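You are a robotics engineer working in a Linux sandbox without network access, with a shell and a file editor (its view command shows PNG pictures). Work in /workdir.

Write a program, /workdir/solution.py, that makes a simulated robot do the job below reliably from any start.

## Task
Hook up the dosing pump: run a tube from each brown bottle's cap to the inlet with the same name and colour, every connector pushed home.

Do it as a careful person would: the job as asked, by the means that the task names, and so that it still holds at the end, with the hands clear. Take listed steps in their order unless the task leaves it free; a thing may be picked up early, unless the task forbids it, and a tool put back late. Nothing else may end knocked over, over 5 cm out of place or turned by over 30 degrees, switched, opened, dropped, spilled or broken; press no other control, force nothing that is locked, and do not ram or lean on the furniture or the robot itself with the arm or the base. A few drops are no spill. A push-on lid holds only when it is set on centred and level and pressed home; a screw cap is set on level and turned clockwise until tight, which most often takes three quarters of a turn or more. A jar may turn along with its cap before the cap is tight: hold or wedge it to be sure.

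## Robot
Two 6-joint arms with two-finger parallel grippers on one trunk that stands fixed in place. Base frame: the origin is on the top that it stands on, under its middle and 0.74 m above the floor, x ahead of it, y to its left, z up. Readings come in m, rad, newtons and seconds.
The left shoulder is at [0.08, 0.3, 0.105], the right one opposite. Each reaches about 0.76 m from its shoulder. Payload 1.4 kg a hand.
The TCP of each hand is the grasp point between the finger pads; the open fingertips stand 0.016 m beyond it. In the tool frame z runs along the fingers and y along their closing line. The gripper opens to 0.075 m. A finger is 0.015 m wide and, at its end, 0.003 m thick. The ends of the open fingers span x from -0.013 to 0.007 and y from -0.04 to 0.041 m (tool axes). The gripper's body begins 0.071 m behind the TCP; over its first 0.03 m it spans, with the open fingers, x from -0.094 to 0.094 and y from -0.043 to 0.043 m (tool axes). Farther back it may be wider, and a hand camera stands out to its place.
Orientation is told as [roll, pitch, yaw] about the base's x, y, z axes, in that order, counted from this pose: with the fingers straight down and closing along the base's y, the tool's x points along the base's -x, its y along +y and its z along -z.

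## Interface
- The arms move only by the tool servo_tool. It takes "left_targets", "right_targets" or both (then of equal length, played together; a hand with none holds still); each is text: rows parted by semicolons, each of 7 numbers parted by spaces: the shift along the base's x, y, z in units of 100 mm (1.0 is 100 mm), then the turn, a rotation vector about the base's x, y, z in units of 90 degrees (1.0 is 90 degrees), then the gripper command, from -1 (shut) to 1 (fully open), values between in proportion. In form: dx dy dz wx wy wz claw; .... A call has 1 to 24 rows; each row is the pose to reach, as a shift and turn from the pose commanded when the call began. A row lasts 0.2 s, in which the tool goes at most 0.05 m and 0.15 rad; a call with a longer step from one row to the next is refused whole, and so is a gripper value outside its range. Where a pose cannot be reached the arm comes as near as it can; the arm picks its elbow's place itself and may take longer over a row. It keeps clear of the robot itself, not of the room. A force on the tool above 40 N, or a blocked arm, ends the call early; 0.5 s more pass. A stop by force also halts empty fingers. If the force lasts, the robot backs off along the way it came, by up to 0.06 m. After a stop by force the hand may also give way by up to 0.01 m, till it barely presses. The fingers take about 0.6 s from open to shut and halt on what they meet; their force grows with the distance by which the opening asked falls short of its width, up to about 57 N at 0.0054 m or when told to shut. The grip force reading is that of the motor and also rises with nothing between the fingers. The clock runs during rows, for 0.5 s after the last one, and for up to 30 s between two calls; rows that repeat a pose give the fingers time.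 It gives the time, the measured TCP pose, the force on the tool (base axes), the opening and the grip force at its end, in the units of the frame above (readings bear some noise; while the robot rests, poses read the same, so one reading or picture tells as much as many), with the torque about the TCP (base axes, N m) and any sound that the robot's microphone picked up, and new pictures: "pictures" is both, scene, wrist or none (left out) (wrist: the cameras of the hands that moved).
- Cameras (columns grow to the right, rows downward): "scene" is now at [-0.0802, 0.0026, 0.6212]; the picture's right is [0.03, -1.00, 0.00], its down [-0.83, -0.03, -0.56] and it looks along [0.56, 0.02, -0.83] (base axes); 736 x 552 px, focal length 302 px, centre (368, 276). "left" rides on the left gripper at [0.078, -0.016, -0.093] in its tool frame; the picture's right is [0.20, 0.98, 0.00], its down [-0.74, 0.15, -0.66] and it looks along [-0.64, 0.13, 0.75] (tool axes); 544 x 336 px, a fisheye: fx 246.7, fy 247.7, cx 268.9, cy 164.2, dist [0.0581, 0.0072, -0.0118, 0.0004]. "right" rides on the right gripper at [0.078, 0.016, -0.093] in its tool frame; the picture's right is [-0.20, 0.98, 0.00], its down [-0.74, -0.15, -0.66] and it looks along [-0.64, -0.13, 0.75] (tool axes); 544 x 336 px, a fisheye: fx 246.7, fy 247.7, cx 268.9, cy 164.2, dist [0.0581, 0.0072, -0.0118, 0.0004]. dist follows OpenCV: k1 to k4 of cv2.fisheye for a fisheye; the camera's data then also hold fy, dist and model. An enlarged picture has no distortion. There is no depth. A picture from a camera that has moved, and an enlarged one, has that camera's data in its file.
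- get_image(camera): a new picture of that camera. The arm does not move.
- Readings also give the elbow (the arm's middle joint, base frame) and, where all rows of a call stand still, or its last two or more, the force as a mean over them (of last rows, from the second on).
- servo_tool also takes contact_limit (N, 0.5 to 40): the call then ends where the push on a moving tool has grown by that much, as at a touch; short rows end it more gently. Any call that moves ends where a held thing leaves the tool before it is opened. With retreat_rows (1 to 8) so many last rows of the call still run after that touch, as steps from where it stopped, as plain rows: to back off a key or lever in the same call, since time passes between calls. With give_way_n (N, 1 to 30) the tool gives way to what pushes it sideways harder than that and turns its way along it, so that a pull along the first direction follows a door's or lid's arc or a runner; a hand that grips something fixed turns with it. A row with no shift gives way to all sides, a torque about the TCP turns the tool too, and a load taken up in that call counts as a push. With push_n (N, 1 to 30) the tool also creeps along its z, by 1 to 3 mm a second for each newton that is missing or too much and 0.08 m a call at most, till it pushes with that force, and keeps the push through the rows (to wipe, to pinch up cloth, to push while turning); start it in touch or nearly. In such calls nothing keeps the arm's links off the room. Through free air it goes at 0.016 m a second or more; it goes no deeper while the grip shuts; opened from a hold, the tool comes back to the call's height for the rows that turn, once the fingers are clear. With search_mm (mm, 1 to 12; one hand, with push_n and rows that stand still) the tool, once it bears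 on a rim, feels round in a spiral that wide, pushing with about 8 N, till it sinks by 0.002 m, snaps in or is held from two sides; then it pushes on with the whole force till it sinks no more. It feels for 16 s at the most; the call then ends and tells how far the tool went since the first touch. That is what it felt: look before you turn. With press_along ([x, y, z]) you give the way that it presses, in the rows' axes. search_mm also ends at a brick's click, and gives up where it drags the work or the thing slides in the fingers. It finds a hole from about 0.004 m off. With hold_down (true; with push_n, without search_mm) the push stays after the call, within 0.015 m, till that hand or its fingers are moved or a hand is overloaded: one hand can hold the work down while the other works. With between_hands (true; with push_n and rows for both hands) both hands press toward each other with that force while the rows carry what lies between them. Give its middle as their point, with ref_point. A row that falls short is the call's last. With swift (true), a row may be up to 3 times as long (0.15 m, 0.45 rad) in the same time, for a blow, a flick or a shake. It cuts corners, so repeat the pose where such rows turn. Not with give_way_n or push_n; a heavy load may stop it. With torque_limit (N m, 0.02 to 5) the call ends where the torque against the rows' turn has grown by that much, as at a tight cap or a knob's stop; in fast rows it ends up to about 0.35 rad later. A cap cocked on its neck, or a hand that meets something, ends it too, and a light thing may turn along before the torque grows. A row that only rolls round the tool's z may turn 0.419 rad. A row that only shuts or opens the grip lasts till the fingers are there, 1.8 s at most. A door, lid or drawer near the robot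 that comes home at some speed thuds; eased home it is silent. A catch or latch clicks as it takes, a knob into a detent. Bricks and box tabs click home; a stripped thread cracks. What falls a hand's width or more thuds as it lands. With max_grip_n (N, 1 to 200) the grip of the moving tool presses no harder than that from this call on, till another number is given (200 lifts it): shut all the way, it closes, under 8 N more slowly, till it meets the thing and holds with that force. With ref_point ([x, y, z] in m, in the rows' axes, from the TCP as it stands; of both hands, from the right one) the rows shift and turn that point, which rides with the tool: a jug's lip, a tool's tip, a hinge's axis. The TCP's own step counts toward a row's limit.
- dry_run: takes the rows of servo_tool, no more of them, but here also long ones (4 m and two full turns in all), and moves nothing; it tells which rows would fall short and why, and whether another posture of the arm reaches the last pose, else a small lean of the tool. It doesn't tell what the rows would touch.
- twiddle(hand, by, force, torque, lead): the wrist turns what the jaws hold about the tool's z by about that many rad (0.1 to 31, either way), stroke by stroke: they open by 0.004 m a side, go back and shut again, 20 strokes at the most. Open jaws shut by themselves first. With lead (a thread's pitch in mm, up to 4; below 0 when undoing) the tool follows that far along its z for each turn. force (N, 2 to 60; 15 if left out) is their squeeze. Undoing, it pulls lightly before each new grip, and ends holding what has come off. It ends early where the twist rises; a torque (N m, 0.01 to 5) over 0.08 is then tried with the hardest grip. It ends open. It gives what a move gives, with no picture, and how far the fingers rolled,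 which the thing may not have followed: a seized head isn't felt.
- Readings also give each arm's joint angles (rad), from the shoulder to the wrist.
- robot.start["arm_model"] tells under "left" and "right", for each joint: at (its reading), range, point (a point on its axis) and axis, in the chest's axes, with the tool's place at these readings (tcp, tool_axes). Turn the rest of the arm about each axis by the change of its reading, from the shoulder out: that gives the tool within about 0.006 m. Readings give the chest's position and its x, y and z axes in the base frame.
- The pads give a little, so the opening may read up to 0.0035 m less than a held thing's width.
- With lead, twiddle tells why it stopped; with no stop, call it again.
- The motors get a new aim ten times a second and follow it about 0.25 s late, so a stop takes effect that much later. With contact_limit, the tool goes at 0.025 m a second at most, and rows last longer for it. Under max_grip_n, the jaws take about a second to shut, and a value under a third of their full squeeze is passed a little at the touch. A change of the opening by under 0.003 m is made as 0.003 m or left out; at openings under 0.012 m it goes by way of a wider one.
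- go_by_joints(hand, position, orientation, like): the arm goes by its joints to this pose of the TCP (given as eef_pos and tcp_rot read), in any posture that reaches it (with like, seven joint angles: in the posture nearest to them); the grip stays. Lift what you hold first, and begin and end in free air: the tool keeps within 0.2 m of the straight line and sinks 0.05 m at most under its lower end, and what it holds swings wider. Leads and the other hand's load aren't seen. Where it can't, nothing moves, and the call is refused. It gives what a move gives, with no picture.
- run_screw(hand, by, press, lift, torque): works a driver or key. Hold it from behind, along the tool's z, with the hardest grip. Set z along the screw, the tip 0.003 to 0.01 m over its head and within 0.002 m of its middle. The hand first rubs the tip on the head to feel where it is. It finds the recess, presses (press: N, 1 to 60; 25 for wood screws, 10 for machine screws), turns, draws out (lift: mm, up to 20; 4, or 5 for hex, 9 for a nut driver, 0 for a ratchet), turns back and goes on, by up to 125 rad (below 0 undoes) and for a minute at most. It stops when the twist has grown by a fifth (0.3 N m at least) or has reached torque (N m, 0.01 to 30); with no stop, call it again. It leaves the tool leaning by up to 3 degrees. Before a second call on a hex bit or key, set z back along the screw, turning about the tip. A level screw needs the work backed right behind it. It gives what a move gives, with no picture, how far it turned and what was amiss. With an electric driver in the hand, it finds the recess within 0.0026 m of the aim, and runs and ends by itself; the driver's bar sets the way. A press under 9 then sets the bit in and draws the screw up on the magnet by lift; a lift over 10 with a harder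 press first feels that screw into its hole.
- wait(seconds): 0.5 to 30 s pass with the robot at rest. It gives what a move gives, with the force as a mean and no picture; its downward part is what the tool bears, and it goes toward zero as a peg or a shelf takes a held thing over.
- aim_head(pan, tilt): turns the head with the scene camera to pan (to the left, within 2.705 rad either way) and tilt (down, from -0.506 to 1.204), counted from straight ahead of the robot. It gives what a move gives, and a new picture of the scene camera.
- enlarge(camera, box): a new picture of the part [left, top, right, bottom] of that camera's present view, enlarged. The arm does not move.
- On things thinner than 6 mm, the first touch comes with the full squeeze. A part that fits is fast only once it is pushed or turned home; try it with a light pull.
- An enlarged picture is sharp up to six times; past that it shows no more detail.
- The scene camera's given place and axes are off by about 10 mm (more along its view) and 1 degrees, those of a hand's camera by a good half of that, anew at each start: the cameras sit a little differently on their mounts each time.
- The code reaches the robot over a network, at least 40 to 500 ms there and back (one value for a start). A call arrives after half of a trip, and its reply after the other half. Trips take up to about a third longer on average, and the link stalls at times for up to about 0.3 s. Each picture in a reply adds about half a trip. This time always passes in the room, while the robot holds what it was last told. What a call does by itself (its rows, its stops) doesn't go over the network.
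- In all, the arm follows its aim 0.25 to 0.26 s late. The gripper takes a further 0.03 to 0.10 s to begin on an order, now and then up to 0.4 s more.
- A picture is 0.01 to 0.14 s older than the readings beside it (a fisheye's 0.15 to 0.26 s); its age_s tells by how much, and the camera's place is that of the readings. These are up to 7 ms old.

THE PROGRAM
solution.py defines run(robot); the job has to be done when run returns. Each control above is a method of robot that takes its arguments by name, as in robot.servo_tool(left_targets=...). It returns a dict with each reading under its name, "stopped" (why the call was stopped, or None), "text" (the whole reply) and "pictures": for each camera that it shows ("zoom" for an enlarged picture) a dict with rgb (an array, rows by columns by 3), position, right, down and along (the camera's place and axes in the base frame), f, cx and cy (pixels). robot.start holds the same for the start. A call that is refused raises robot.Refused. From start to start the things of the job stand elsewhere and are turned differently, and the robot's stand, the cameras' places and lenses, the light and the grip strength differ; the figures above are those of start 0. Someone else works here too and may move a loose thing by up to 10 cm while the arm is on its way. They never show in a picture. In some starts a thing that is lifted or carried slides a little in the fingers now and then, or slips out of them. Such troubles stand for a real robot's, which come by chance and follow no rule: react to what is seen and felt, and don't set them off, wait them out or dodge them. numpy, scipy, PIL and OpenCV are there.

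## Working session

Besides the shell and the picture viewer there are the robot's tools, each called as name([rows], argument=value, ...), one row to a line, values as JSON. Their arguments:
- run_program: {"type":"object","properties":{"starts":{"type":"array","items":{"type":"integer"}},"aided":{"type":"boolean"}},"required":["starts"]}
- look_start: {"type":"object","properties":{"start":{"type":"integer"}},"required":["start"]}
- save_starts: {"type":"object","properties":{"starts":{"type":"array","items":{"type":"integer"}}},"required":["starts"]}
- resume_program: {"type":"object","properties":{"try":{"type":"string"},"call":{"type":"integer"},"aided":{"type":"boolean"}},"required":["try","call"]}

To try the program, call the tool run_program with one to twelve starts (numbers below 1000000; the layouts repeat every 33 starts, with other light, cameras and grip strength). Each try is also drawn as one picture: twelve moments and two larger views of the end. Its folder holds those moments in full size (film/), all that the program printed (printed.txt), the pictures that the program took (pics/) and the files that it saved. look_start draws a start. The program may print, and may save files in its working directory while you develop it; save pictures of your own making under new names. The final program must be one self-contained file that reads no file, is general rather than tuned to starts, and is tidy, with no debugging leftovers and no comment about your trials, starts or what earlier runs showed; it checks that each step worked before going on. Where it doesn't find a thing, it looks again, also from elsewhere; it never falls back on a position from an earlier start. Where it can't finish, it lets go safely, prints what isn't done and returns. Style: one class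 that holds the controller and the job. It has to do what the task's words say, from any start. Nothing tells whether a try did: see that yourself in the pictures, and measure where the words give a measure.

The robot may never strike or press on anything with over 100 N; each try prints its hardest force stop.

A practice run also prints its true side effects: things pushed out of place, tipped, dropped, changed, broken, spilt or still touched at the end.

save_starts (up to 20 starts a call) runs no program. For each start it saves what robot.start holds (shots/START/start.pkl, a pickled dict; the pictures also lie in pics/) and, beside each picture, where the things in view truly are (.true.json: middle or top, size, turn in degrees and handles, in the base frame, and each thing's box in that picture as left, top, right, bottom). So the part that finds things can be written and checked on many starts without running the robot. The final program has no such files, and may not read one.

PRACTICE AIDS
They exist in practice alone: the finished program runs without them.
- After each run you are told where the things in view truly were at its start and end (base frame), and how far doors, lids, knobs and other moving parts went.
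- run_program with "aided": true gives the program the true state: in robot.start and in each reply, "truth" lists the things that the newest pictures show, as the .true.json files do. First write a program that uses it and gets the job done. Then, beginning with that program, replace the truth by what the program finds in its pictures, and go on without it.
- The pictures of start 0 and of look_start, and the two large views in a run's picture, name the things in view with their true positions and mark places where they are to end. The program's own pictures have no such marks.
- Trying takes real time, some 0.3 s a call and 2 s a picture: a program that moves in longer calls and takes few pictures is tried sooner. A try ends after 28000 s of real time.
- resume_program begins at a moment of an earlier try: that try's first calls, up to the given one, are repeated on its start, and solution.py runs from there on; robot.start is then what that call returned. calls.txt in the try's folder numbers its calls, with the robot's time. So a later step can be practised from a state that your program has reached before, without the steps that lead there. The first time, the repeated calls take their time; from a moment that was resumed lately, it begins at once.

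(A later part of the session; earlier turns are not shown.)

```bash
cd /workdir; cat src/7_plug.py src/8_job.py; cat mk.py
```

```text
    # ---------------------------------------------------------------- swinging a connector round

    def wanted_angle(self, hand, socket):
        """Close to its base an arm has room only for a spigot nearly along the fingers; far off it must lean."""
        distance = np.linalg.norm((socket["place"] - self.arm_base(hand))[:2])
        return np.radians(np.interp(distance, (0.115, 0.16, 0.22, 0.44), (9, 16, 20, 27)))

    def draw_in(self, hand, aim, point, step, rise):
        """Leads a point of the tool inward and up by so much, whatever holds it back; returns the new command."""
        twist = np.r_[-step, 0.0, rise, 0.7 * self.turn_of(EDGE_AXES @ self.pose(hand)[1].T)]
        q = aim + np.linalg.solve(self.jacobian(hand, self.joints(hand), point), twist)
        stopped = self.play({hand: [aim, q]}, pace=0.25, rest=1)
        if stopped:
            raise InterruptedError(stopped)
        return q

    def feel_edge(self, hand, point, level, steps):
        """Draws a point of the tool inward on a level; returns the command if it stalls at the bench's edge."""
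        aim, stalls = self.joints(hand), 0
        for _ in range(steps):
            x, _, z = self.where(hand, point)
            aim = self.draw_in(hand, aim, point, EDGE_STEP, 0.8 * (level - z))
            stalls = stalls + 1 if x - self.where(hand, point)[0] < 0.4 * EDGE_STEP else 0
            if stalls == 2:
                return aim
        return None

    def hook(self, hand, spot):
        """Feels the bench's top with the spigot and lowers it behind the edge; returns the level that it is on."""
        tip = self.held[hand]["tip"]
        self.settle(hand, spot + [-EDGE_INSET, 0.0, 0.02], EDGE_AXES, tip, 0.003)
        felt = self.bear_down(hand, spot + [-EDGE_INSET, 0.0, -0.025], EDGE_AXES, tip)
        level = spot[2] + felt * np.clip(self.where(hand, tip)[2] - spot[2], -0.012, 0.014) - SWING_DEPTH
        self.shift(hand, 0.02 * UP)
        for leg in (((-EDGE_INSET, 0.018), (0.03, 0.018), (0.036, 0.0), (0.02, 0.0)), ((0.008, 0.0),)):
            self.go({hand: [self.reach(hand, spot * FLAT + [ahead, 0.0, level + height], EDGE_AXES, tip)
                            for ahead, height in leg]}, pace=0.5, rest=1)
        return level

    def swing(self, hand, spot, angle):
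        """Draws the spigot against the bench's edge, so that the connector turns in a loose grip to this angle."""
        held, level = self.held[hand], self.hook(hand, spot)
        pivot = held["tip"] - SWING_RADIUS * held["axis"]
        aim = self.feel_edge(hand, held["tip"], level, 7)
        if aim is None:
            return
        edge = self.where(hand, held["tip"])[0]
        self.grip(hand, 0.0, max_grip_n=LOOSE_GRIP)
        for _ in range(16):
            x, _, z = self.where(hand, pivot)
            slant = np.arcsin(np.clip((x - edge) / SWING_RADIUS, -1, 1))
            left = slant + np.arcsin(self.pose(hand)[1][0, 2]) - angle
            sunk = level - z + SWING_RADIUS * np.cos(slant)
            if left < 0.04:
                break
            aim = self.draw_in(hand, aim, pivot, np.clip(0.45 * SWING_RADIUS * left, 0.001, EDGE_STEP), 0.8 * sunk)
        self.grip(hand, 0.0, max_grip_n=FULL_GRIP)

    def ready_connector(self, hand, socket):
        """Swings the held connector to the angle that its socket needs, or finds it in need of a better grip."""
        held, wanted = self.held[hand], self.wanted_angle(hand, socket)
        y = socket["mate"]["place"][1] if socket["mate"]["plugged"] else self.middle + 0.26 * SIDE[hand]
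        spot = self.free_spot([self.edge[hand] - EDGE_INSET], y + np.array([0.0, 0.015, -0.015, 0.03, -0.03]))
        spot += self.bias[hand] + EDGE_INSET * AHEAD
        self.travel(hand, self.reach(hand, spot + TRAVEL_HEIGHT * UP, EDGE_AXES))
        for attempt in range(5):
            for height in (0.05, 0.08):
                self.go({hand: [self.reach(hand, spot + [0.015, 0.0, height], EDGE_AXES)]}, pace=0.6, rest=1)
                sits = self.inspect(hand) and held["middle"][0] > -0.0085 and 0.01 < held["middle"][2] < 0.02
                if sits:
                    break
            held["swung"] = held["proper"] = sits and -0.3 < held["angle"] - wanted < 0.07
            if held["swung"] or not sits or attempt == 4 or held["angle"] < wanted:
                return
            self.swing(hand, spot, wanted - 0.04)

    # ---------------------------------------------------------------- plugging in

    def plug_axes(self, hand, azimuth, normal):
        """Tool axes that point the held spigot into a hole, with the camera toward this azimuth."""
        axis = self.held[hand]["axis"]
        across = self.unit(np.cross(axis, AHEAD))
        beside = self.unit(np.cross(-normal, self.heading(azimuth)))
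        return np.c_[-normal, beside, np.cross(-normal, beside)] @ np.array([axis, across, np.cross(axis, across)])

    def plug_azimuth(self, hand, socket):
        """The way to face that leaves the joints, the tube and what stands around the most room for the push."""
        tip, options = self.held[hand]["tip"], []
        for azimuth in np.radians(np.arange(120, 241, 10)):
            R = self.plug_axes(hand, azimuth, UP)
            p = socket["place"] - 0.009 * UP - R @ tip
            q = self.joints_for(hand, p + self.bias[hand] + 0.012 * UP, R)
            if self.joint_room(q) > -0.03:
                loaded = q + self.yielding(hand, q, tip, -26 * UP)
                room = self.clearance(hand, p + 0.012 * UP, R, 0.03)
                stretch = np.linalg.norm(p + R @ TUBE_EXIT + 0.03 * UP - socket["mate"]["place"]) - TUBE_LEASH
                score = (min(self.joint_room(q), 0.2) + 10 * min(room, 0.012)
                         - 2.5 * max(stretch, 0.0) * socket["mate"]["plugged"]
                         - 2 * np.linalg.norm(self.chain(hand, loaded)[0] - p) - 0.03 * abs(azimuth - np.pi)
                         - 0.05 * sum(abs(azimuth - tried) < 0.25 for tried in socket["tried"]))
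                options.append((score, azimuth, q, loaded))
        options.sort(key=lambda option: -option[0])
        reached = []
        for _, azimuth, q, loaded in options:
            track = [self.chain(hand, x)[:2] for x in (*np.linspace(self.joints(hand), q, 5), loaded)]
            track.append((track[4][0] - [0.018, 0.0, 0.02], track[4][1]))
            text = self.call("dry_run", **{hand + "_targets": self.rows(hand, track)})["text"]
            if not re.search(r"short: row [\d, ]*5", text):
                if "body" not in text:
                    return azimuth
                reached.append(azimuth)
        return next(iter(reached + [option[1] for option in options]), None)

    def press(self, hand, aim, R, force):
        """One step toward pressing the spigot down with this force, the tool kept at R; returns the new command."""
        J = self.jacobian(hand, self.joints(hand), self.held[hand]["tip"])
        twist = np.r_[0, 0, 0, 0.7 * self.turn_of(R @ self.pose(hand)[1].T)]
        step = (1.1 * J[:3].T @ (self.force(hand) - force * UP) / JOINT_STIFFNESS
                + np.linalg.solve(J.T @ J + 1e-4 * np.eye(6), J.T @ twist))
        stopped = self.play({hand: [aim, aim + step]}, pace=0.35, rest=2)
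        return self.joints(hand) if stopped else aim + step

    def locate(self, hand, socket, hole, span):
        """Sights the hole; returns it as the readings will tell it once the spigot is there, and its seen axis."""
        seen = self.sight(hand, socket, hole, span)
        if seen is None:
            return None
        tip = self.where(hand, self.held[hand]["tip"])
        return tip + self.turn(np.cross(seen[1], UP)) @ (seen[0] - tip), seen[1]

    def align(self, hand, socket, azimuth):
        """Finds the hole from ever nearer; a touch just beyond it tells how far the spigot reaches."""
        held, hole, normal = self.held[hand], socket["place"] + self.bias[hand], UP
        beyond = -0.008 * self.heading(azimuth)
        for height in (0.08, 0.105, 0.045) if socket["kind"] == "inlet" else (0.045, 0.035):
            self.settle(hand, hole + height * UP, self.plug_axes(hand, azimuth, UP), held["tip"], 0.008)
            if self.inspect(hand):
                break
        if held["angle"] > self.wanted_angle(hand, socket) + 0.12:
            held["swung"] = False
            return None
        for offset, span in ((0.045 * UP, 0.055), (0.018 * UP, 0.028), (0.008 * UP + beyond, 0.025)):
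            R = self.plug_axes(hand, azimuth, normal)
            self.settle(hand, hole + offset, R, held["tip"], offset[2] / 8)
            seen = self.locate(hand, socket, hole, span)
            if not seen:
                return None
            hole, normal = seen[0], self.unit(normal + seen[1] * 3)
        seen = self.bear_down(hand, hole - 0.01 * UP + beyond, R, held["tip"]) and self.sight(hand, socket, hole, 0.025)
        if not seen:
            return None
        lens = self.mount[hand]["place"] + self.lens[hand]
        eye, tip = self.where(hand, lens), self.where(hand, held["tip"])
        held["tip"] = lens + (held["tip"] - lens) * ((seen[0] - eye) @ normal) / ((tip - eye) @ normal)
        return seen[0], self.plug_axes(hand, azimuth, normal)

    def set_on(self, hand, spot, R):
        """Lowers the spigot into the mouth of a hole, making up for how the arm drifts; tells whether it is there."""
        tip, drift = self.held[hand]["tip"], np.zeros(3)
        for _ in range(6):
            self.settle(hand, spot - drift + 0.003 * UP, R, tip, 0.0005)
            misses = []
            for place in (spot - drift - 0.002 * UP, spot - 0.0025 * UP, spot - 0.003 * UP):
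                self.go({hand: [self.reach(hand, place, R, tip)]}, pace=0.5, rest=1)
                misses.append((self.where(hand, tip) - spot) * FLAT)
                if np.linalg.norm(misses[-1]) < 0.0009:
                    return True
                if self.force(hand)[2] > 3:
                    break
            drift = np.clip(drift + 0.6 * misses[0], -0.003, 0.003)
            self.shift(hand, 0.005 * UP)
        return False

    def push_home(self, hand, R):
        """Pushes with growing force, rocking a connector that jams, and eases off; tells whether it has gone in."""
        tip, q = self.held[hand]["tip"], self.joints(hand)
        aim, rim = q + self.yielding(hand, q, tip, -self.force(hand)), self.where(hand, tip)
        pushes = [(force, R) for force in (6, 11, 15, 18, 21, 24, 27)]
        pushes += [(24, self.turn(0.08 * way) @ R) for way in np.repeat([AHEAD, -AHEAD, LEFT, -LEFT], 2, 0)]
        self.sounds = ""
        for force, axes in pushes + [(30, R), (33, R)]:
            aim = self.press(hand, aim, axes, force)
            moved = self.where(hand, tip) - rim
            if "snap" in self.sounds:
                aim = self.press(hand, aim, axes, min(force + 5, 28))
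                break
            if (force == 6 and np.linalg.norm(moved[:2]) > 0.005) or (force == 18 and moved[2] > -0.0035):
                break
        axes = self.pose(hand)[1]
        for _ in range(7):
            if self.force(hand)[2] > 3.5:
                aim = self.press(hand, aim, axes, max(self.force(hand)[2] - 8, 1))
        stuck = "snap" not in self.sounds and (rim - self.where(hand, tip))[2] > 0.005
        if stuck:
            self.say("a connector has gone in without a snap and may not be home")
        return stuck or "snap" in self.sounds

    def insert(self, hand, socket, hole, R):
        """Sets the spigot on the hole and pushes it home; where it meets the rim, it tries again."""
        tip, rim = self.held[hand]["tip"], self.where(hand, self.held[hand]["tip"])[2]
        for _ in range(2):
            self.shift(hand, (rim + 0.01 - self.where(hand, tip)[2]) * UP)
            self.settle(hand, hole * FLAT + (rim + 0.006) * UP, R, tip)
            seen = self.locate(hand, socket, hole, 0.025)
            if not seen:
                return False
            hole = seen[0]
            if self.set_on(hand, hole * FLAT + rim * UP, R) and self.push_home(hand, R):
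                return True
        return False

    def plug(self, hand, socket):
        """Plugs the held connector into a socket, from above the tubes that are there, and draws the hand back."""
        held, inlet, side = self.held[hand], socket["kind"] == "inlet", SIDE[hand]
        if inlet:
            self.follow_pump()
            outset, camera_side = [0.15, 0.0, 0.2], -AHEAD
            way_in, way_out = ([0.15, 0.0, 0.16], [0.02, 0.0, 0.16], [0.0, 0.0, 0.08]), ()
        else:
            outset, camera_side = [0.06, -0.02 * side, 0.085], self.heading(np.pi - 0.8 * side)
            way_in, way_out = ([0.015, 0.0, 0.055],), ([0.02, 0.0, 0.07], [0.08, -0.03 * side, 0.08])
        place = socket["place"] + self.bias[hand]
        self.rise([hand], place[2] + outset[2])
        outset = self.upright(hand, place + outset, camera_side)
        self.travel(hand, outset)
        azimuth = self.plug_azimuth(hand, socket)
        if azimuth is None:
            held["proper"] = False
            return
        socket["tried"].append(azimuth)
        R = self.plug_axes(hand, azimuth, UP)
        way_in = [self.reach(hand, place + step, R, held["tip"]) for step in way_in]
        way_out = [self.reach(hand, place + step, R, held["tip"]) for step in way_out]
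        self.go({hand: way_in}, pace=0.7)
        try:
            aligned = self.align(hand, socket, azimuth)
            if aligned and self.insert(hand, socket, *aligned):
                socket.update(plugged=True, way=(hand, held, [outset, *way_in], self.pose(hand)))
                self.held[hand] = None
                self.grip(hand, 0.03)
            elif len(socket["tried"]) % 3 == 0:
                held["proper"] = False
        finally:
            self.shift(hand, 0.025 * UP, pace=0.4)
            self.go({hand: way_in[::-1] if self.held[hand] else way_out}, pace=0.7)
            if not self.held[hand]:
                self.rise([hand], CLEAR_HEIGHT)

    def unplug(self, socket):
        """Draws a connector out by the way that it went in: a pull that frees one end of a tube loosens the other."""
        hand, held, way, (p, R) = socket["way"]
        socket["plugged"], self.opening[hand] = False, 0.03
        self.rise([hand], CLEAR_HEIGHT)
        self.travel(hand, way[0])
        self.go({hand: way[1:]}, pace=0.7)
        try:
            for height in (0.02, 0.001):
                self.settle(hand, p + height * UP, R)
            self.grip(hand, 0.0)
            if not self.has_barrel(hand):
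                self.grip(hand, 0.03)
                raise RuntimeError("a loosened connector could not be taken hold of")
            self.held[hand] = dict(held, proper=False)
        finally:
            self.shift(hand, 0.025 * UP, pace=0.4)
            self.go({hand: way[::-1]}, pace=0.7)
    # ---------------------------------------------------------------- the job

    def urgency(self, connector):
        """How soon an end should be taken.

        It should be in plain view and clear of the other tubes and of the plugged loops. A tube that has been
        moved lies on top of the rest; of the others, those near the bottles go first, before loops hang there.
        """
        place = connector["middle"]
        misses = sum(np.linalg.norm(c["middle"] - place) < 0.02 for c in self.misses)
        return (0.03 * min(connector["fit"], 0.8) + 1.5 * min(self.elbow_room(connector), FINGER_ROOM + 0.002)
                + 0.4 * min(self.loop_gap(place), 0.1) + 0.025 * (self.nearest(self.undisturbed, place)[1] > 0.03)
                - 0.12 * place[0] - 0.02 * misses)

    def look_for(self, choose, least=1):
        """Chooses among the connectors that the head sees; if it sees too few, the hands look for more."""
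        self.survey()
        choice = choose() if len(self.lying) >= least else None
        if choice is None:
            self.search()
            choice = choose()
        if choice is None:
            raise RuntimeError("no end of the tube is within reach")
        return choice

    def take_first_end(self):
        """Takes an end of a free tube, once an end of each is in sight."""
        def choose():
            options = [(grasp["score"] + self.urgency(c), hand, c, grasp["proper"])
                       for c in self.lying for hand in HANDS if (c["middle"][1] - self.middle) * SIDE[hand] > -0.08
                       for grasp in [self.best_grasp(hand, c) or self.best_grasp(hand, c, False)] if grasp]
            return max(options, key=lambda option: option[0])[1:] if options else None

        self.pick(*self.look_for(choose, sum(not socket["plugged"] for socket in self.sockets) - 1))

    def take_second_end(self, hand):
        """Takes the other end of the tube that the other hand holds; after a few misses it starts afresh."""
        holder = self.held[OTHER[hand]]
        holder["tries"] += 1
        connector = holder["tries"] < 5 and self.find_other_end(OTHER[hand])
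        if not connector:
            holder["proper"] = False
        elif self.pick(hand, connector):
            self.held[hand]["proper"] = False
            if self.share_a_tube():
                self.held[hand]["proper"], holder["tries"], self.spare = True, 0, list(self.lying)
            else:
                self.say("the hands do not hold the same tube")

    def take_loose_end(self, hand):
        """Takes up again the end that has left this hand while the other end is plugged in."""
        def choose():
            loose = [c for c in self.lying if self.nearest(self.spare, c["middle"])[1] > 0.01]
            connector = self.nearest(loose, self.lost_at[hand])[0]
            return connector if connector and self.best_grasp(hand, connector, False) else None

        self.pick(hand, self.look_for(choose), False)

    def step(self, cap, inlet):
        """Does the next thing that this pair of sockets needs, going by what the hands hold; the inlet comes first."""
        cap_hand = "left" if cap["place"][1] > inlet["place"][1] else "right"
        ends = {cap_hand: inlet} if cap["plugged"] else {OTHER[cap_hand]: inlet, cap_hand: cap}
        open_ends = [hand for hand, socket in ends.items() if not socket["plugged"]]
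        empty = [hand for hand in open_ends if not self.held[hand]]
        awry = [hand for hand in open_ends if self.held[hand] and not self.held[hand]["proper"]]
        unready = [hand for hand in open_ends if self.held[hand] and not self.held[hand]["swung"]]
        if len(empty) == 2:
            self.take_first_end()
        elif awry:
            self.put_down(awry[0])
        elif empty and len(open_ends) == 2:
            self.take_second_end(empty[0])
        elif empty:
            self.take_loose_end(empty[0])
        elif unready:
            self.ready_connector(unready[0], ends[unready[0]])
        else:
            self.plug(open_ends[0], ends[open_ends[0]])

    def review(self):
        """Looks where the pump stands and whether what was plugged in is still in."""
        self.park(HANDS)
        self.follow_pump()
        out = [socket for socket in self.open_sockets() if socket["plugged"]]
        for socket in out:
            socket["plugged"] = False
        for socket in out:
            self.say("a connector has been pulled out; its tube is done again")
            if socket["mate"]["plugged"]:
                return self.unplug(socket["mate"])

    def prepare(self):
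        self.park(HANDS)
        self.find_sockets()
        self.map_bench()
        self.survey()
        self.undisturbed = list(self.lying)
        for hand in HANDS:
            self.calibrate_lens(hand)
            self.calibrate_reach(hand)
            self.find_edge(hand)
            self.park([hand])
        self.pairs.sort(key=lambda pair: (abs(pair[0]["place"][1] - self.middle) > 0.205, pair[0]["place"][1]))

    def work(self):
        """Hooks up one pair after the other; a pair with one end plugged in goes first."""
        for _ in range(100):
            try:
                if not any(self.held.values()):
                    self.review()
                undone = [(cap, inlet) for cap, inlet in self.pairs if not (cap["plugged"] and inlet["plugged"])]
                if not undone:
                    return
                self.step(*max(undone, key=lambda pair: any(socket["plugged"] for socket in pair)))
            except InterruptedError as mishap:
                self.say(str(mishap))
        raise RuntimeError("too many attempts have failed")

    def finish(self):
        for hand in HANDS:
            try:
                self.put_down(hand)
                self.park([hand])
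            except (InterruptedError, RuntimeError, self.robot.Refused) as trouble:
                self.say(f"the {hand} hand could not be put away: {trouble}")
        missing = sum(not (cap["plugged"] and inlet["plugged"]) for cap, inlet in self.pairs) if self.pairs else 4
        self.say(f"not done: {missing} of the four tubes are not hooked up" if missing else "all tubes are hooked up")

    def run(self):
        try:
            self.prepare()
            self.work()
        except (InterruptedError, RuntimeError, self.robot.Refused) as trouble:
            self.say(f"giving up: {trouble}")
        self.finish()


def run(robot):
    PumpHookup(robot).run()
# usage: mk.py [final] [state=path] [stop=n] [extra=file]
import sys,glob,base64
a=dict((x.split('=')+[1])[:2] for x in sys.argv[1:])
s=''.join(open(f).read() for f in sorted(glob.glob('/workdir/src/[0-8]*.py')))
if 'final' not in a:
    d=open('/workdir/dev.py').read()
    if 'state' in a: d=d.replace('STATE=None','STATE=%r'%base64.b64encode(open(a['state'],'rb').read()).decode())
    if 'stop' in a: d=d.replace('STOP_AFTER=None','STOP_AFTER='+a['stop'])
    s+=d
    if 'extra' in a: s+=open(a['extra']).read()
open('/workdir/solution.py','w').write(s); compile(s,'solution.py','exec'); print('built',len(s.split('\n')))
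```

```bash
cd /workdir; cat src/5_survey.py src/6_pick.py; cat dev.py | cut -c1-220
```

```text
    # ---------------------------------------------------------------- surveying

    @staticmethod
    def hue_gap(a, b):
        return abs((a["hue"] - b["hue"] + np.pi) % (2 * np.pi) - np.pi)

    def find_sockets(self):
        """Finds the four caps and the four inlets, and pairs them by their colours."""
        for pan, tilt in ((0.0, 1.0), (0.1, 1.1), (-0.1, 0.9), (0.0, 1.2)):
            self.head = self.camera_of(self.call("aim_head", pan=pan, tilt=tilt)["pictures"]["scene"])
            seen = []
            for cam in map(self.head_view, (0.24, -0.2)):
                seen += [dict(s, place=self.on_level(cam, s["pixel"], SOCKET_HEIGHT[s["kind"]]),
                              plugged=False, tried=[]) for s in self.sockets_in(cam, 0.09)]
            found = {"cap": [], "inlet": []}
            for socket in sorted(seen, key=lambda s: -s["score"]):
                same = found[socket["kind"]]
                if len(same) < 4 and all(np.linalg.norm(socket["place"] - s["place"]) > 0.02 for s in same):
                    same.append(socket)
            caps, inlets = (sorted(found[kind], key=lambda s: -s["place"][1]) for kind in ("cap", "inlet"))
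            if len(caps) + len(inlets) < 8 or np.ptp([s["place"][0] for s in caps + inlets]) > 0.06:
                continue
            gaps = np.array([[self.hue_gap(cap, inlet) for inlet in inlets] for cap in caps])
            match = linear_sum_assignment(gaps)
            if gaps[match].max() < 0.35:
                self.sockets = caps + inlets
                self.pairs = [(caps[i], inlets[k]) for i, k in zip(*match)]
                for cap, inlet in self.pairs:
                    cap["mate"], inlet["mate"] = inlet, cap
                return
        raise RuntimeError("the caps and the inlets were not all found")

    def follow_pump(self):
        """Keeps up with the pump, which stands loose: moves the inlets as one body to where the head sees them."""
        inlets = [s for s in self.sockets if s["kind"] == "inlet"]
        cam = self.head_view(np.mean([s["place"][1] for s in inlets]))
        spots = [(s["place"], self.spot(cam, s, s["place"], 0.12)) for s in inlets]
        spots = np.array([[complex(*place[:2]) for place in pair] for pair in spots if pair[1] is not None])
        for count in range(len(spots), 1, -1):
            for chosen in combinations(spots, count):
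                old, new = np.transpose(chosen)
                turn = np.exp(1j * np.angle(np.vdot(old - old.mean(), new - new.mean())))
                if np.abs(turn * (old - old.mean()) + new.mean() - new).max() < 0.003:
                    for inlet in inlets:
                        place = turn * (complex(*inlet["place"][:2]) - old.mean()) + new.mean()
                        inlet["place"] = np.array([place.real, place.imag, inlet["place"][2]])
                    return self.map_bench()
        return self.map_bench()

    def map_bench(self):
        """Sets up what the hands keep clear of, as (middle, direction, half sizes, rounding, top)."""
        caps, inlets = (np.array([s["place"] * FLAT for s in self.sockets if s["kind"] == kind])
                        for kind in ("cap", "inlet"))
        self.row, self.middle, _ = caps.mean(0)
        across = self.unit(inlets[0] - inlets[-1])
        front = np.cross(across, UP)
        self.obstacles = [(inlets.mean(0) + 0.007 * front, across, (0.108, 0.05), 0.0, 0.079),
                          (inlets.mean(0) + 0.04 * front, across, (0.098, 0.035), 0.0, 0.062)]
        for rack, outer, side in ((caps[:2], caps[0], 1), (caps[2:], caps[3], -1)):
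            self.obstacles.append((rack.mean(0), LEFT, (0.087, RACK_HALF_DEPTH), 0.0, 0.03))
            self.obstacles.append((outer + side * 0.447 * LEFT, LEFT, (0.3, 0.5), 0.0, 0.1))
        for cap in caps:
            self.obstacles += [(cap, LEFT, (0.0, 0.0), 0.032, 0.075), (cap, LEFT, (0.0, 0.0), 0.02, 0.104)]
        self.obstacles += [(s["place"], LEFT, (0.0, 0.0), BARREL_RADIUS, s["place"][2] + 0.03)
                           for s in self.sockets if s["plugged"]]

    def survey(self, sides=(1, -1)):
        """Notes where tubes and connectors lie on these sides; returns the connectors that lie where none lay."""
        seen, kept = [], self.lying
        ys = [self.middle + 0.22 * side - 0.03 for side in sides]
        for y in ys:
            cam = self.head_view(y)
            self.tubes = np.vstack([self.tubes[np.abs(self.tubes[:, 1] - y) > 0.24], self.tube_shadows(cam)])
            plugs = self.project(cam, np.array([s["place"] + 0.005 * UP for s in self.sockets]))
            for connector in self.lying_connectors(cam, BARREL_RADIUS, 0.0005):
                pixel = self.project(cam, connector["middle"])
                on_top = (np.linalg.norm(plugs - pixel, axis=1).min() < 0.035 * cam["f"]
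                          or self.distance_to_obstacles(self.on_level(cam, pixel[None], 0.07))[0] < -0.004)
                if connector["fit"] > 0.4 and not on_top and self.nearest(seen, connector["middle"])[1] > 0.008:
                    seen.append(connector)
        moved = [c for c in seen if self.nearest(kept, c["middle"])[1] > 0.008 and c["fit"] > 0.5]
        self.lying = seen + [c for c in kept if min(abs(c["middle"][1] - y) for y in ys) > 0.24
                             and self.nearest(seen, c["middle"])[1] > 0.008]
        return moved

    def search(self):
        """Looks with the hands' cameras for connectors that the bottles and the pump hide from the head."""
        for hand in HANDS:
            for aside in (0.34, 0.22, 0.1):
                place = np.array([self.row + 0.16, self.middle + aside * SIDE[hand], TRAVEL_HEIGHT])
                self.travel(hand, self.upright(hand, place, SIDE[hand] * LEFT))
                cam = self.hand_view(hand, place * FLAT - [0.06, 0.07 * SIDE[hand], 0.0], 0.13)
                for connector in self.lying_connectors(cam, BARREL_RADIUS + self.bias[hand][2], 0.003):
                    middle = connector["middle"] - self.bias[hand]
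                    if connector["fit"] > 0.6 and middle[2] < 0.02 and self.nearest(self.lying, middle)[1] > 0.025:
                        self.lying.append(dict(connector, middle=middle * FLAT + BARREL_RADIUS * UP))
        self.park(HANDS)

    def open_sockets(self):
        """The sockets whose holes the head sees."""
        holes = [self.on_level(cam, s["pixel"], SOCKET_HEIGHT[s["kind"]])
                 for cam in map(self.head_view, (0.24, -0.2)) for s in self.sockets_in(cam, 0.09) if s["score"] > 0.5]
        return [s for s in self.sockets if any(np.linalg.norm(hole - s["place"]) < 0.02 for hole in holes)]

    @staticmethod
    def nearest(connectors, place):
        """The connector nearest to a place in plan, and how far off it is."""
        gaps = [np.linalg.norm((c["middle"] - place)[:2]) for c in connectors]
        return (connectors[int(np.argmin(gaps))], min(gaps)) if gaps else (None, np.inf)

    @staticmethod
    def gap_to(connectors, place):
        """How far a place is, in plan, from the bodies of these connectors."""
        gaps = [np.linalg.norm((c["middle"] + np.clip((place - c["middle"]) @ c["axis"], -0.02, 0.012) * c["axis"]
                                - place)[:2]) for c in connectors]
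        return min(gaps, default=1.0) - BARREL_RADIUS

    def loop_gap(self, place):
        """How far a place is, in plan, from the loops of the plugged tubes, in which fingers could get caught."""
        gaps = [1.0]
        for cap, inlet in self.pairs:
            if cap["plugged"] and inlet["plugged"]:
                span = abs(cap["place"][1] - inlet["place"][1])
                ahead, aside, _ = place - (cap["place"] + inlet["place"]) / 2
                outside = ahead - (LOOP_REACH - LOOP_SHORTENING * span), abs(aside) - span / 2
                gaps.append(np.linalg.norm(np.maximum(outside, 0)))
        return min(gaps)

    def room_at(self, place):
        """How far a place is, in plan, from the tubes and connectors; a few specks do not count."""
        gaps = np.r_[np.linalg.norm((self.tubes - place)[:, :2], axis=1), np.ones(6)]
        return min(np.sort(gaps)[5], self.gap_to(self.lying, place), self.loop_gap(place) + 0.01)

    def elbow_room(self, connector):
        """How far from a connector's axis the next tube or connector passes, where the fingers will come down."""
        along, aside, _ = ((self.tubes - connector["middle"]) @ self.connector_axes(connector)).T
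        own = np.abs(aside) < np.where(np.abs(along) < 0.0125, 0.009, 0.0055)
        gaps = np.r_[np.abs(aside[(along > -0.022) & (along < 0.016) & ~own]), np.ones(16)]
        return min(np.sort(gaps)[15], self.gap_to([c for c in self.lying if c is not connector], connector["middle"]))

    def calibrate_lens(self, hand):
        for ahead, aside in ((0.16, 0.15), (0.18, 0.12), (0.14, 0.2), (0.17, 0.08), (0.19, 0.18)):
            place = np.array([self.row + ahead, self.middle + aside * SIDE[hand], 0.07])
            self.go({hand: [self.upright(hand, place + z * UP, SIDE[hand] * LEFT) for z in (0.05, 0.0)]}, rest=1)
            cam = self.hand_view(hand, self.where(hand, FINGER_CORNER), 0.056)
            shift = self.lens_shift(cam, *self.pose(hand), self.now[hand + "_width"])
            if shift is not None:
                self.lens[hand] = shift
                return
        raise RuntimeError(f"the {hand} hand's camera does not show its fingertips")

    def sight(self, hand, socket, guess, span):
        """The hole of a socket and its axis, as this hand sees them near the guess."""
        cam = self.hand_view(hand, guess, span)
        place = self.spot(cam, socket, guess, span)
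        hole = place is not None and self.fit_socket(cam, socket, place)
        return hole if hole and abs(hole[0][2] - guess[2]) < 0.4 * span and hole[1][2] > 0.98 else None

    def calibrate_reach(self, hand):
        """Ties this hand's readings to the head's map: the bottles by its own camera, the bench by touch."""
        caps = [s for s in self.sockets if s["kind"] == "cap" and (s["place"][1] - self.middle) * SIDE[hand] > 0]
        gap = np.mean([s["place"] for s in caps], 0)
        self.opening[hand] = 0.0
        for offset in ((0.04, 0.0, 0.055), (0.03, 0.015, 0.07), (0.06, -0.015, 0.05)):
            self.go({hand: [self.upright(hand, gap + [0.12, 0.0, 0.05], -AHEAD),
                            self.upright(hand, gap + offset, -AHEAD)]}, rest=1)
            holes = [self.sight(hand, s, s["place"], 0.055) for s in caps]
            if all(holes):
                break
        else:
            raise RuntimeError(f"the {hand} hand does not see its bottles")
        self.bias[hand] = np.mean([hole[0] for hole in holes], 0) - gap
        spots = [gap * FLAT + [x, y, 0.0] for x in np.arange(0.14, 0.2, 0.011) for y in (0.0, -0.02, 0.02)]
        spots.sort(key=lambda spot: -min(self.room_at(spot), 0.02))
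        spots = spots[0], next(s for s in spots if abs(s[0] - spots[0][0]) > 0.01)
        self.go({hand: [self.upright(hand, spots[0] + self.bias[hand] + 0.14 * UP, -AHEAD)]})
        heights = []
        for spot in spots:
            self.go({hand: [self.upright(hand, spot + self.bias[hand] + 0.04 * UP, -AHEAD)]})
            if self.shift(hand, -0.045 * UP, pace=0.25, contact_limit=3):
                heights.append(self.where(hand, FINGER_APEX)[2])
            self.shift(hand, 0.025 * UP)
        if not heights:
            raise RuntimeError(f"the {hand} hand does not feel the bench")
        self.bias[hand][2] = min(heights)

    def find_edge(self, hand):
        """Feels how far ahead of the bottles the bench ends."""
        for ahead in (0.31, 0.35, 0.39):
            place = np.array([self.row + ahead, self.middle + 0.26 * SIDE[hand], 0.0]) + self.bias[hand]
            self.go({hand: [self.reach(hand, place + 0.035 * UP, EDGE_AXES, FINGER_CORNER)]})
            if not self.bear_down(hand, place - 0.012 * UP, EDGE_AXES, FINGER_CORNER):
                if self.feel_edge(hand, FINGER_CORNER, place[2] - 0.015, 18) is None:
                    break
                x, _, z = self.where(hand, FINGER_CORNER) - self.bias[hand]
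                self.edge[hand] = x + 0.45 * z - self.row
                self.shift(hand, np.array([0.025, 0.0, 0.03]))
                return
        raise RuntimeError(f"the {hand} hand does not find the bench's edge")

    # ---------------------------------------------------------------- taking a tube

    def connector_axes(self, connector):
        axis = self.unit(connector["axis"] * FLAT)
        return np.c_[axis, np.cross(UP, axis), UP]

    def grasp_pose(self, connector, grasp):
        """Where the fingertips meet the bench for a grasp, and the tool's axes."""
        axes = self.connector_axes(connector)
        return connector["middle"] + axes @ grasp["apex"], axes @ grasp["axes"]

    def best_grasp(self, hand, connector, proper=True):
        """The grasp with the most room. Only a proper one leaves the connector fit to be swung round."""
        styles = [(PICK_ANGLE, 1, 0.0, True)]
        if not proper:
            styles += [(np.pi / 2, way, roll, False) for way in (1, -1) for roll in (0.0, 0.12, -0.12)]
        options = []
        for angle, way, roll, fit in styles:
            for yaw in (0.0, 0.2, -0.2, 0.4, -0.4):
                grasp = {"axes": self.turn(yaw * UP) @ self.turn(roll * AHEAD) @ self.grip_axes(way * AHEAD, UP, angle),
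                         "apex": -BARREL_RADIUS * UP - (PICK_OFFSET * (AHEAD + self.heading(yaw)) if fit else 0.0),
                         "way": way, "proper": fit, "opening": 0.02 + 0.015 * abs(yaw)}
                place, R = self.grasp_pose(connector, grasp)
                p = place - R @ FINGER_APEX
                if self.joint_room(self.joints_for(hand, p + self.bias[hand] + 0.01 * UP, R)) < 0.02:
                    continue
                room = self.clearance(hand, p, R, grasp["opening"])
                if room > (0.003 if fit else -0.001):
                    options.append(dict(grasp, score=min(room, 0.012) - 0.006 * abs(yaw) - 0.05 * abs(roll)
                                        - (0.0 if fit else 0.02)))
        return max(options, key=lambda option: option["score"], default=None)

    def recognise(self, hand, connector):
        """This connector of the head's as the hand sees it, going by all the connectors in view."""
        guess = connector["middle"] * FLAT + self.bias[hand] + BARREL_RADIUS * UP
        seen = [c for c in self.lying_connectors(self.hand_view(hand, guess, 0.06), guess[2], 0.005) if c["fit"] > 0.5]

        def misfit(candidate):
            offset = (candidate["middle"] - connector["middle"]) * FLAT
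            turned = np.linalg.norm(np.cross(candidate["axis"], connector["axis"]))
            rest = sum(min(self.nearest(self.lying, c["middle"] - offset)[1] / 0.005, 2.0) ** 2 for c in seen)
            return (np.linalg.norm(offset - self.bias[hand] * FLAT) / 0.012) ** 2 + (turned / 0.2) ** 2 + rest
< truncated lines 243-281 >
...[c for c in self.lying_connectors(cam, seen["middle"][2], 0.004)
                                        if c["fit"] > 0.6 and c["axis"] @ seen["axis"] > 0.8], seen["middle"])
            if gap < 0.012:
                seen = closer
        place, R = self.grasp_pose(seen, grasp)
        self.settle(hand, place + 0.012 * UP, R, FINGER_APEX)
        for _ in range(3):
            self.go({hand: [self.reach(hand, place - 0.015 * UP, R, FINGER_APEX)]}, pace=0.2, contact_limit=3)
            if self.where(hand, FINGER_APEX)[2] < place[2] + 0.005:
                break
        self.opening[hand] = 0.015
        self.shift(hand, -0.002 * UP, rest=1)
        self.grip(hand, 0.0, max_grip_n=FULL_GRIP)
        self.lying = [c for c in self.lying if c is not connector]
        if not self.has_barrel(hand):
            self.say(f"the {hand} hand did not get hold of one barrel")
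            self.let_go(hand)
            return False
        self.held[hand] = {"way": grasp["way"], "proper": grasp["proper"], "swung": False, "tries": 0,
                           "origin": self.misses.pop()}
        self.shift(hand, 0.05 * UP, pace=0.5)
        # A neighbouring tube that has got wedged in beside the barrel drops out of a loose grip.
        for force in (LOOSE_GRIP, FULL_GRIP):
            self.grip(hand, 0.0, max_grip_n=force)
        return True

    def let_go(self, hand):
        self.held[hand], self.lost_at[hand] = None, self.where(hand)
        self.grip(hand, 0.028)
        self.shift(hand, 0.04 * UP, pace=0.5)

    def free_spot(self, aheads, ys):
        """The spot of the open bench that is farthest from the lying tubes and from where picking has failed."""
        return max((np.array([self.row + ahead, y, 0.0]) for ahead in aheads for y in ys),
                   key=lambda spot: min(self.room_at(spot), self.gap_to(self.misses[-3:], spot), 0.035))

    def carrying(self, hand, y, height=TRAVEL_HEIGHT, x=None):
        """Joints for holding a connector over the open bench with its tube toward the middle."""
        place = np.array([self.row + 0.17 if x is None else x, y, height]) + self.bias[hand]
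        return self.reach(hand, place, self.grip_axes(self.held[hand]["way"] * SIDE[hand] * LEFT, UP, 1.3))

    def put_down(self, hand):
        """Lays a held connector on a free spot of this hand's side, its spigot outward."""
        if not self.held[hand]:
            return
        self.misses.append(self.held[hand]["origin"])
        x, y, _ = self.free_spot((0.16, 0.14, 0.18, 0.12, 0.2), self.middle + SIDE[hand] * np.array([0.2, 0.23, 0.17]))
        self.travel(hand, self.carrying(hand, y, x=x), 0.36)
        self.go({hand: [self.carrying(hand, y, z, x) for z in (0.1, 0.05)]}, pace=0.6)
        for _ in range(3):
            if self.where(hand)[2] > 0.03 + self.bias[hand][2]:
                self.go({hand: [self.carrying(hand, y, 0.005, x)]}, pace=0.25, contact_limit=3)
        self.let_go(hand)

    def lay_out(self, hand, spot):
        """Hoists a tube till it hangs free of any that cross it, and lays its end down near a spot."""
        side, path = SIDE[hand], []
        for aside, height, pitch in ((0.34, 0.22, 1.1), (0.26, 0.33, 0.7), (0.17, 0.43, 0.2), (0.09, 0.5, -0.3),
                                     (0.0, 0.5, -0.3), (0.02, 0.42, 0.0), (0.12, 0.34, 0.5), (0.25, 0.26, 0.9)):
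            hanging = spot + self.bias[hand] + [-0.023, side * aside, height]
            out = self.unit((hanging - self.arm_base(hand)) * FLAT)
            fingers, outward = np.cos(pitch) * out - np.sin(pitch) * UP, side * np.cross(UP, out)
            spigot = np.sin(PICK_ANGLE) * outward + np.cos(PICK_ANGLE) * fingers
            path.append(self.reach(hand, hanging + 0.085 * spigot * FLAT,
                                   self.grip_axes(fingers, self.held[hand]["way"] * outward, 0.0)))
        self.travel(hand, path[0])
        self.go({hand: path[1:5]}, pace=0.6)
        self.call("wait", seconds=2.0)
        self.go({hand: path[5:] + [self.carrying(hand, spot[1] + 0.45 * side, x=spot[0])]}, pace=0.5)

    def find_other_end(self, hand):
        """Lays the other end of this hand's tube where the other hand can take it alone, and returns its connector."""
        drift = 0.0
        for needed in (FINGER_ROOM, FINGER_ROOM, 0.8 * FINGER_ROOM, -np.inf):
            spot = self.free_spot((0.18, 0.19, 0.17, 0.2, 0.16, 0.21, 0.15), [-0.12 * SIDE[hand]])
            self.lay_out(hand, spot - drift * AHEAD)
            end, gap = self.nearest(self.survey([-SIDE[hand]]), spot)
            if gap > 0.15 or not self.best_grasp(OTHER[hand], end):
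                self.misses.append({"middle": spot, "axis": LEFT})
            elif self.elbow_room(end) > needed:
                return end
            if gap < 0.15:
                drift = np.clip(drift + 0.7 * (end["middle"] - spot)[0], -0.025, 0.025)
                self.lying = [c for c in self.lying if c is not end]
        return None

    def share_a_tube(self):
        """Whether the hands hold the two ends of one tube: it comes taut when they part."""
        self.rise(HANDS)
        self.go({hand: [self.carrying(hand, self.middle + SIDE[hand] * (TUBE_SPAN / 2 - 0.045))] for hand in HANDS},
                pace=0.6)
        span = np.linalg.norm(self.where("left") - self.where("right"))
        for _ in range(3):
            taut = self.shift("left", (TUBE_SPAN + 0.03 - span) * LEFT, pace=0.25, contact_limit=3)
            span, before = np.linalg.norm(self.where("left") - self.where("right")), span
            if not taut or span > TUBE_SPAN - 0.035 or span < before + 0.005:
                break
        self.shift("left", -0.07 * LEFT)
        return taut and span < TUBE_SPAN + 0.012

    def inspect(self, hand):
        """Measures how the connector sits in the fingers; tells whether it could."""
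        cam = self.hand_view(hand, self.where(hand, np.array([0.006, 0.0, 0.016])), 0.028)
        seen = self.held_connector(self.in_tool_frame(cam, *self.pose(hand)))
        if not seen or seen["fit"] < 0.65:
            return False
        self.held[hand].update(seen, tip=seen["middle"] + SPIGOT_TIP * seen["axis"],
                               angle=np.arctan2(seen["axis"][0], seen["axis"][2]))
        return True



# ================= development wrapper =================
import pickle, traceback, base64, time
np.set_printoptions(precision=4,suppress=True,linewidth=200)
ZOOMS=[]
WATCH=False
STATE=None
STOP_AFTER=None
def r1(x,n=1): return float(round(x,n))
def mm(v): return '('+' '.join('%.1f'%(x*1e3) for x in v)+')'
class Dev(PumpHookup):
    n=0; truth=None; steps=0; depth=0
    def log(s,*a): print('%4d %5.0f'%(s.n,s.now['time']),*a,file=s.out,flush=True)
    def say(s,m): s.log('SAY',m); print(m)
    def call(s,control,**k):
        r=super().call(control,**k)
        s.n+=1
        if control=='enlarge':
            h=k['camera']; ZOOMS.append(dict(n=s.n,h=h,pose=None if h=='scene' else s.pose(h),lens=s.lens.get(h),width=s.now.get(h+'_width'),caller=[f.name for f in traceback.extract_stack() if f.name in ('sight','inspec
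            pickle.dump(ZOOMS,open('zooms.pkl','wb'))
        if r.get('truth'): s.truth=r['truth']
        if r.get('stopped') and 'as much as was asked' not in r['stopped']: s.log('STOP',r['stopped'][:140])
        for l in r['text'].splitlines():
            if l.startswith('heard') or 'short' in l or 'first touch' in l: s.log('   TXT',l.replace('hand out of reach, approached as far as the arm can','').replace('(1 is at the shoulder)','')[:150])
        if control=='servo_tool':
            f=[np.linalg.norm(s.force(h)) for h in HANDS]; w=[x.name for x in traceback.extract_stack()]
            if max(f)>6 and not {'press','swing'}&set(w): s.log('   FORCE',s.force('left'),s.force('right'),[x for x in w if x not in('call','play','go','run','step','hook_up','<module>','shift') and x[0]!='_' and 'run_'
        return r
    def tc(s,place):
        C=[t for t in s.truth or [] if t['name']=='tube connector']
        if not C: return ''
        t=min(C,key=lambda t:np.linalg.norm(np.array(t['centre'])-place)); return 'true %s yaw %s tilt %s'%(mm(t['centre']),t['yaw'],t['tilt'])
    def survey(s,*a):
        m=super().survey(*a); s.log('survey',' '.join('%s%s%d/%.1f/r%.0f'%('*' if any(c is x for x in m) else '',mm(c['middle'][:2]),np.degrees(np.arctan2(c['axis'][1],c['axis'][0])),c['fit'],min(99,1e3*s.elbow_room(c)))
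    def sight(s,hand,socket,guess,span):
        r=super().sight(hand,socket,guess,span); s.log('  sight',hand,socket['kind'],'guess',mm(guess),r and (mm(r[0]-guess),np.degrees(r[1][:2]).round(1).tolist())); return r
    def inspect(s,hand):
        r=super().inspect(hand); h=s.held[hand]; s.log('  inspect',hand,r,r and (mm(h['middle']),r1(np.degrees(h['angle'])),r1(np.degrees(h['axis'][1])),r1(h['fit'],2)),'w',s.now[hand+'_width']); return r
    def held_connector(s,cam):
        r=super().held_connector(cam)
        if not r or r['fit']<0.5: s.log('  poor held fit',r)
        return r
    def pick(s,hand,c,proper=True):
        g=s.best_grasp(hand,c,proper); s.log('pick',hand,mm(c['middle']),proper,'score %.4f open %.3f roll %.2f room %.1f'%(g['score'],g['opening'],g['axes'][2,1],min(99,1e3*s.elbow_room(c))))
        r=super().pick(hand,c,proper); s.log('  ->',r,'w',s.now[hand+'_width']); return r
    def grasp_pose(s,c,g):
        s.gp=super().grasp_pose(c,g); return s.gp
    def grip(s,hand,opening,**k):
        if k.get('max_grip_n')==200 and not opening and not s.held[hand]: s.log('  closing; apex off',mm(s.where(hand,FINGER_APEX)-s.gp[0]),'z %.1f'%((s.where(hand,FINGER_APEX)[2]-s.bias[hand][2])*1e3),'F',s.force(hand))
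        super().grip(hand,opening,**k)
        if k.get('max_grip_n')==200 and not opening and not 0.008<s.now[hand+'_width']<0.0128:
            s.log('  bad width',s.now[hand+'_width'],s.now[hand+'_finger_force']); s.hand_view(hand,s.where(hand,FINGER_APEX),0.03)
    def rocked_unused(s,a,d):
        h=s.swinging; s.log('    rocked %.0f'%np.degrees(a),mm(d),'F',s.force(h),'w',s.now[h+'_width'])
        if WATCH:
            k=dict(s.held[h]); s.inspect(h); s.held[h].update(k)
    def swing(s,hand,spot,angle):
        s.log('swing',hand,round(np.degrees(angle)),mm(spot)); s.swinging=hand
        try: super().swing(hand,spot,angle)
        finally: s.swinging=None
    def feel_edge(s,hand,point,level,k):
        n=s.n; a=s.where(hand,point); r=super().feel_edge(hand,point,level,k); s.log('    felt' if r is not None else 'SAY not feel',s.n-n,'from',mm(a-level*UP),'to',mm(s.where(hand,point)-level*UP),'level %.1f'%(level*1
    def press(s,hand,aim,R,force):
        r=super().press(hand,aim,R,force)
        if s.held[hand]: s.log('    press %.0f'%force,'tip',mm(s.where(hand,s.held[hand]['tip'])-s.hole),'F',s.force(hand),'rot',np.degrees(s.turn_of(s.pose(hand)[1]@R.T)).round(1))
        return r
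    def bear_down(s,hand,place,R,point):
        a=s.where(hand,point); r=super().bear_down(hand,place,R,point); s.log('    bear_down',r,'from',mm(a-place),'to',mm(s.where(hand,point)-place),'F',s.force(hand)); return r
    def align(s,hand,socket,az):
        r=super().align(hand,socket,az); h=s.held[hand]
        if r: s.hole=r[0]; s.log('  aligned; tip moved',mm(h['tip']-h['middle']-SPIGOT_TIP*h['axis']),'tip-hole',mm(s.where(hand,h['tip'])-r[0]),'q',s.joints(hand).round(2),s.tc(r[0]))
        return r
    def locate(s,hand,socket,hole,span):
        r=super().locate(hand,socket,hole,span)
        if r: s.spotted=r[0]
        if r and span<0.026: s.log('    tip-hole',mm(s.where(hand,s.held[hand]['tip'])-r[0]),s.tc(hole))
        return r
    def push_home(s,hand,R):
        s.hole=s.where(hand,s.held[hand]['tip']); s.log('    on hole',mm(s.hole-s.spotted),'F',s.force(hand)); return super().push_home(hand,R)
    def insert(s,*a):
        r=super().insert(*a); s.log('  insert',r); return r
    def plug_azimuth(s,hand,socket):
        r=super().plug_azimuth(hand,socket); s.log('plug',hand,socket['kind'],mm(socket['place']),'az',r and round(np.degrees(r))); return r
    def lay_out(s,hand,spot):
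        super().lay_out(hand,spot); s.log('lay_out',hand,mm(spot[:2]))
    def search(s): super().search(); s.log('SAY search',[mm(c['middle'][:2]) for c in s.lying])
    def open_sockets(s):
        r=super().open_sockets(); w=[mm(c['place']) for c in r if c['plugged']]; s.log('SAY open' if w else 'open',w,len(r)); return r
    def follow_pump(s):
        a=[x['place'] for x in s.sockets[4:]]; super().follow_pump(); d=np.array([x['place'] for x in s.sockets[4:]])-a
        P=[(t['centre'],t['yaw']) for t in s.truth or [] if 'pump' in t['name']]
        s.log('SAY pump moved' if abs(d).max()>0.004 else '  pump',mm(d[0][:2]),mm(d[3][:2]),P)
    def set_on(s,hand,spot,R):
        s.trace=[]; s.tr=(hand,spot); r=super().set_on(hand,spot,R); s.log('    set_on',r,len(s.trace),' '.join(s.trace[-24:])); s.tr=None; return r
    def go(s,goals,**k):
        r=super().go(goals,**k)
        if getattr(s,'tr',None) and s.held[s.tr[0]]: s.trace.append('%.1f,%.1f,%.0f'%tuple(1e3*(s.where(s.tr[0],s.held[s.tr[0]]['tip'])-s.tr[1])))
        return r
    def put_down(s,hand):
        if s.held[hand]: s.log('put_down',hand)
        super().put_down(hand)
    def share_a_tube(s):
        s.sharing=True; r=super().share_a_tube(); s.sharing=False; s.log('share',r); return r
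    def shift(s,hand,step,**k):
        r=super().shift(hand,step,**k)
        if getattr(s,'sharing',0) and 'contact_limit' in k: s.log('  span %.3f'%np.linalg.norm(s.where('left')-s.where('right')),s.force('left'),s.force('right'))
        return r
    def find_edge(s,hand):
        super().find_edge(hand); s.log('edge',hand,round(s.edge[hand],4),'bias',mm(s.bias[hand]),'lens',mm(s.lens[hand]))
    def prepare(s):
        if STATE: return
        super().prepare(); s.log('pairs',[(mm(c['place']),mm(i['place']),round(np.degrees(c['hue']))) for c,i in s.pairs])
    def step(s,*a):
        d={k:v for k,v in s.__dict__.items() if k not in('robot','now','out','truth')}
        small=lambda c:dict(c,rgb=np.broadcast_to(np.zeros(1,np.uint8),c['rgb'].shape).shape)
        d['mount']={h:small(c) for h,c in s.mount.items()}; d['head']=small(s.head)
        pickle.dump(d,open('state_%d.pkl'%s.n,'wb')); s.log('--- step',s.steps)
        if s.now['time']>2600: raise KeyboardInterrupt
        if STOP_AFTER is not None and s.steps>=STOP_AFTER: raise KeyboardInterrupt
        s.steps+=1; s.tr=None; s.sharing=False
        super().step(*a)
def run(robot):
    if STATE:
        s=Dev.__new__(Dev); s.__dict__.update(pickle.loads(base64.b64decode(STATE))); s.robot=robot; s.now=robot.start
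        for c in list(s.mount.values())+[s.head]: c['rgb']=np.zeros(c['rgb'],np.uint8)
    else: s=Dev(robot)
    s.out=open('log.txt','w')
    try: s.run()
    except KeyboardInterrupt: print('stopped early')
    except Exception: s.log(traceback.format_exc()); print('CRASH')
```

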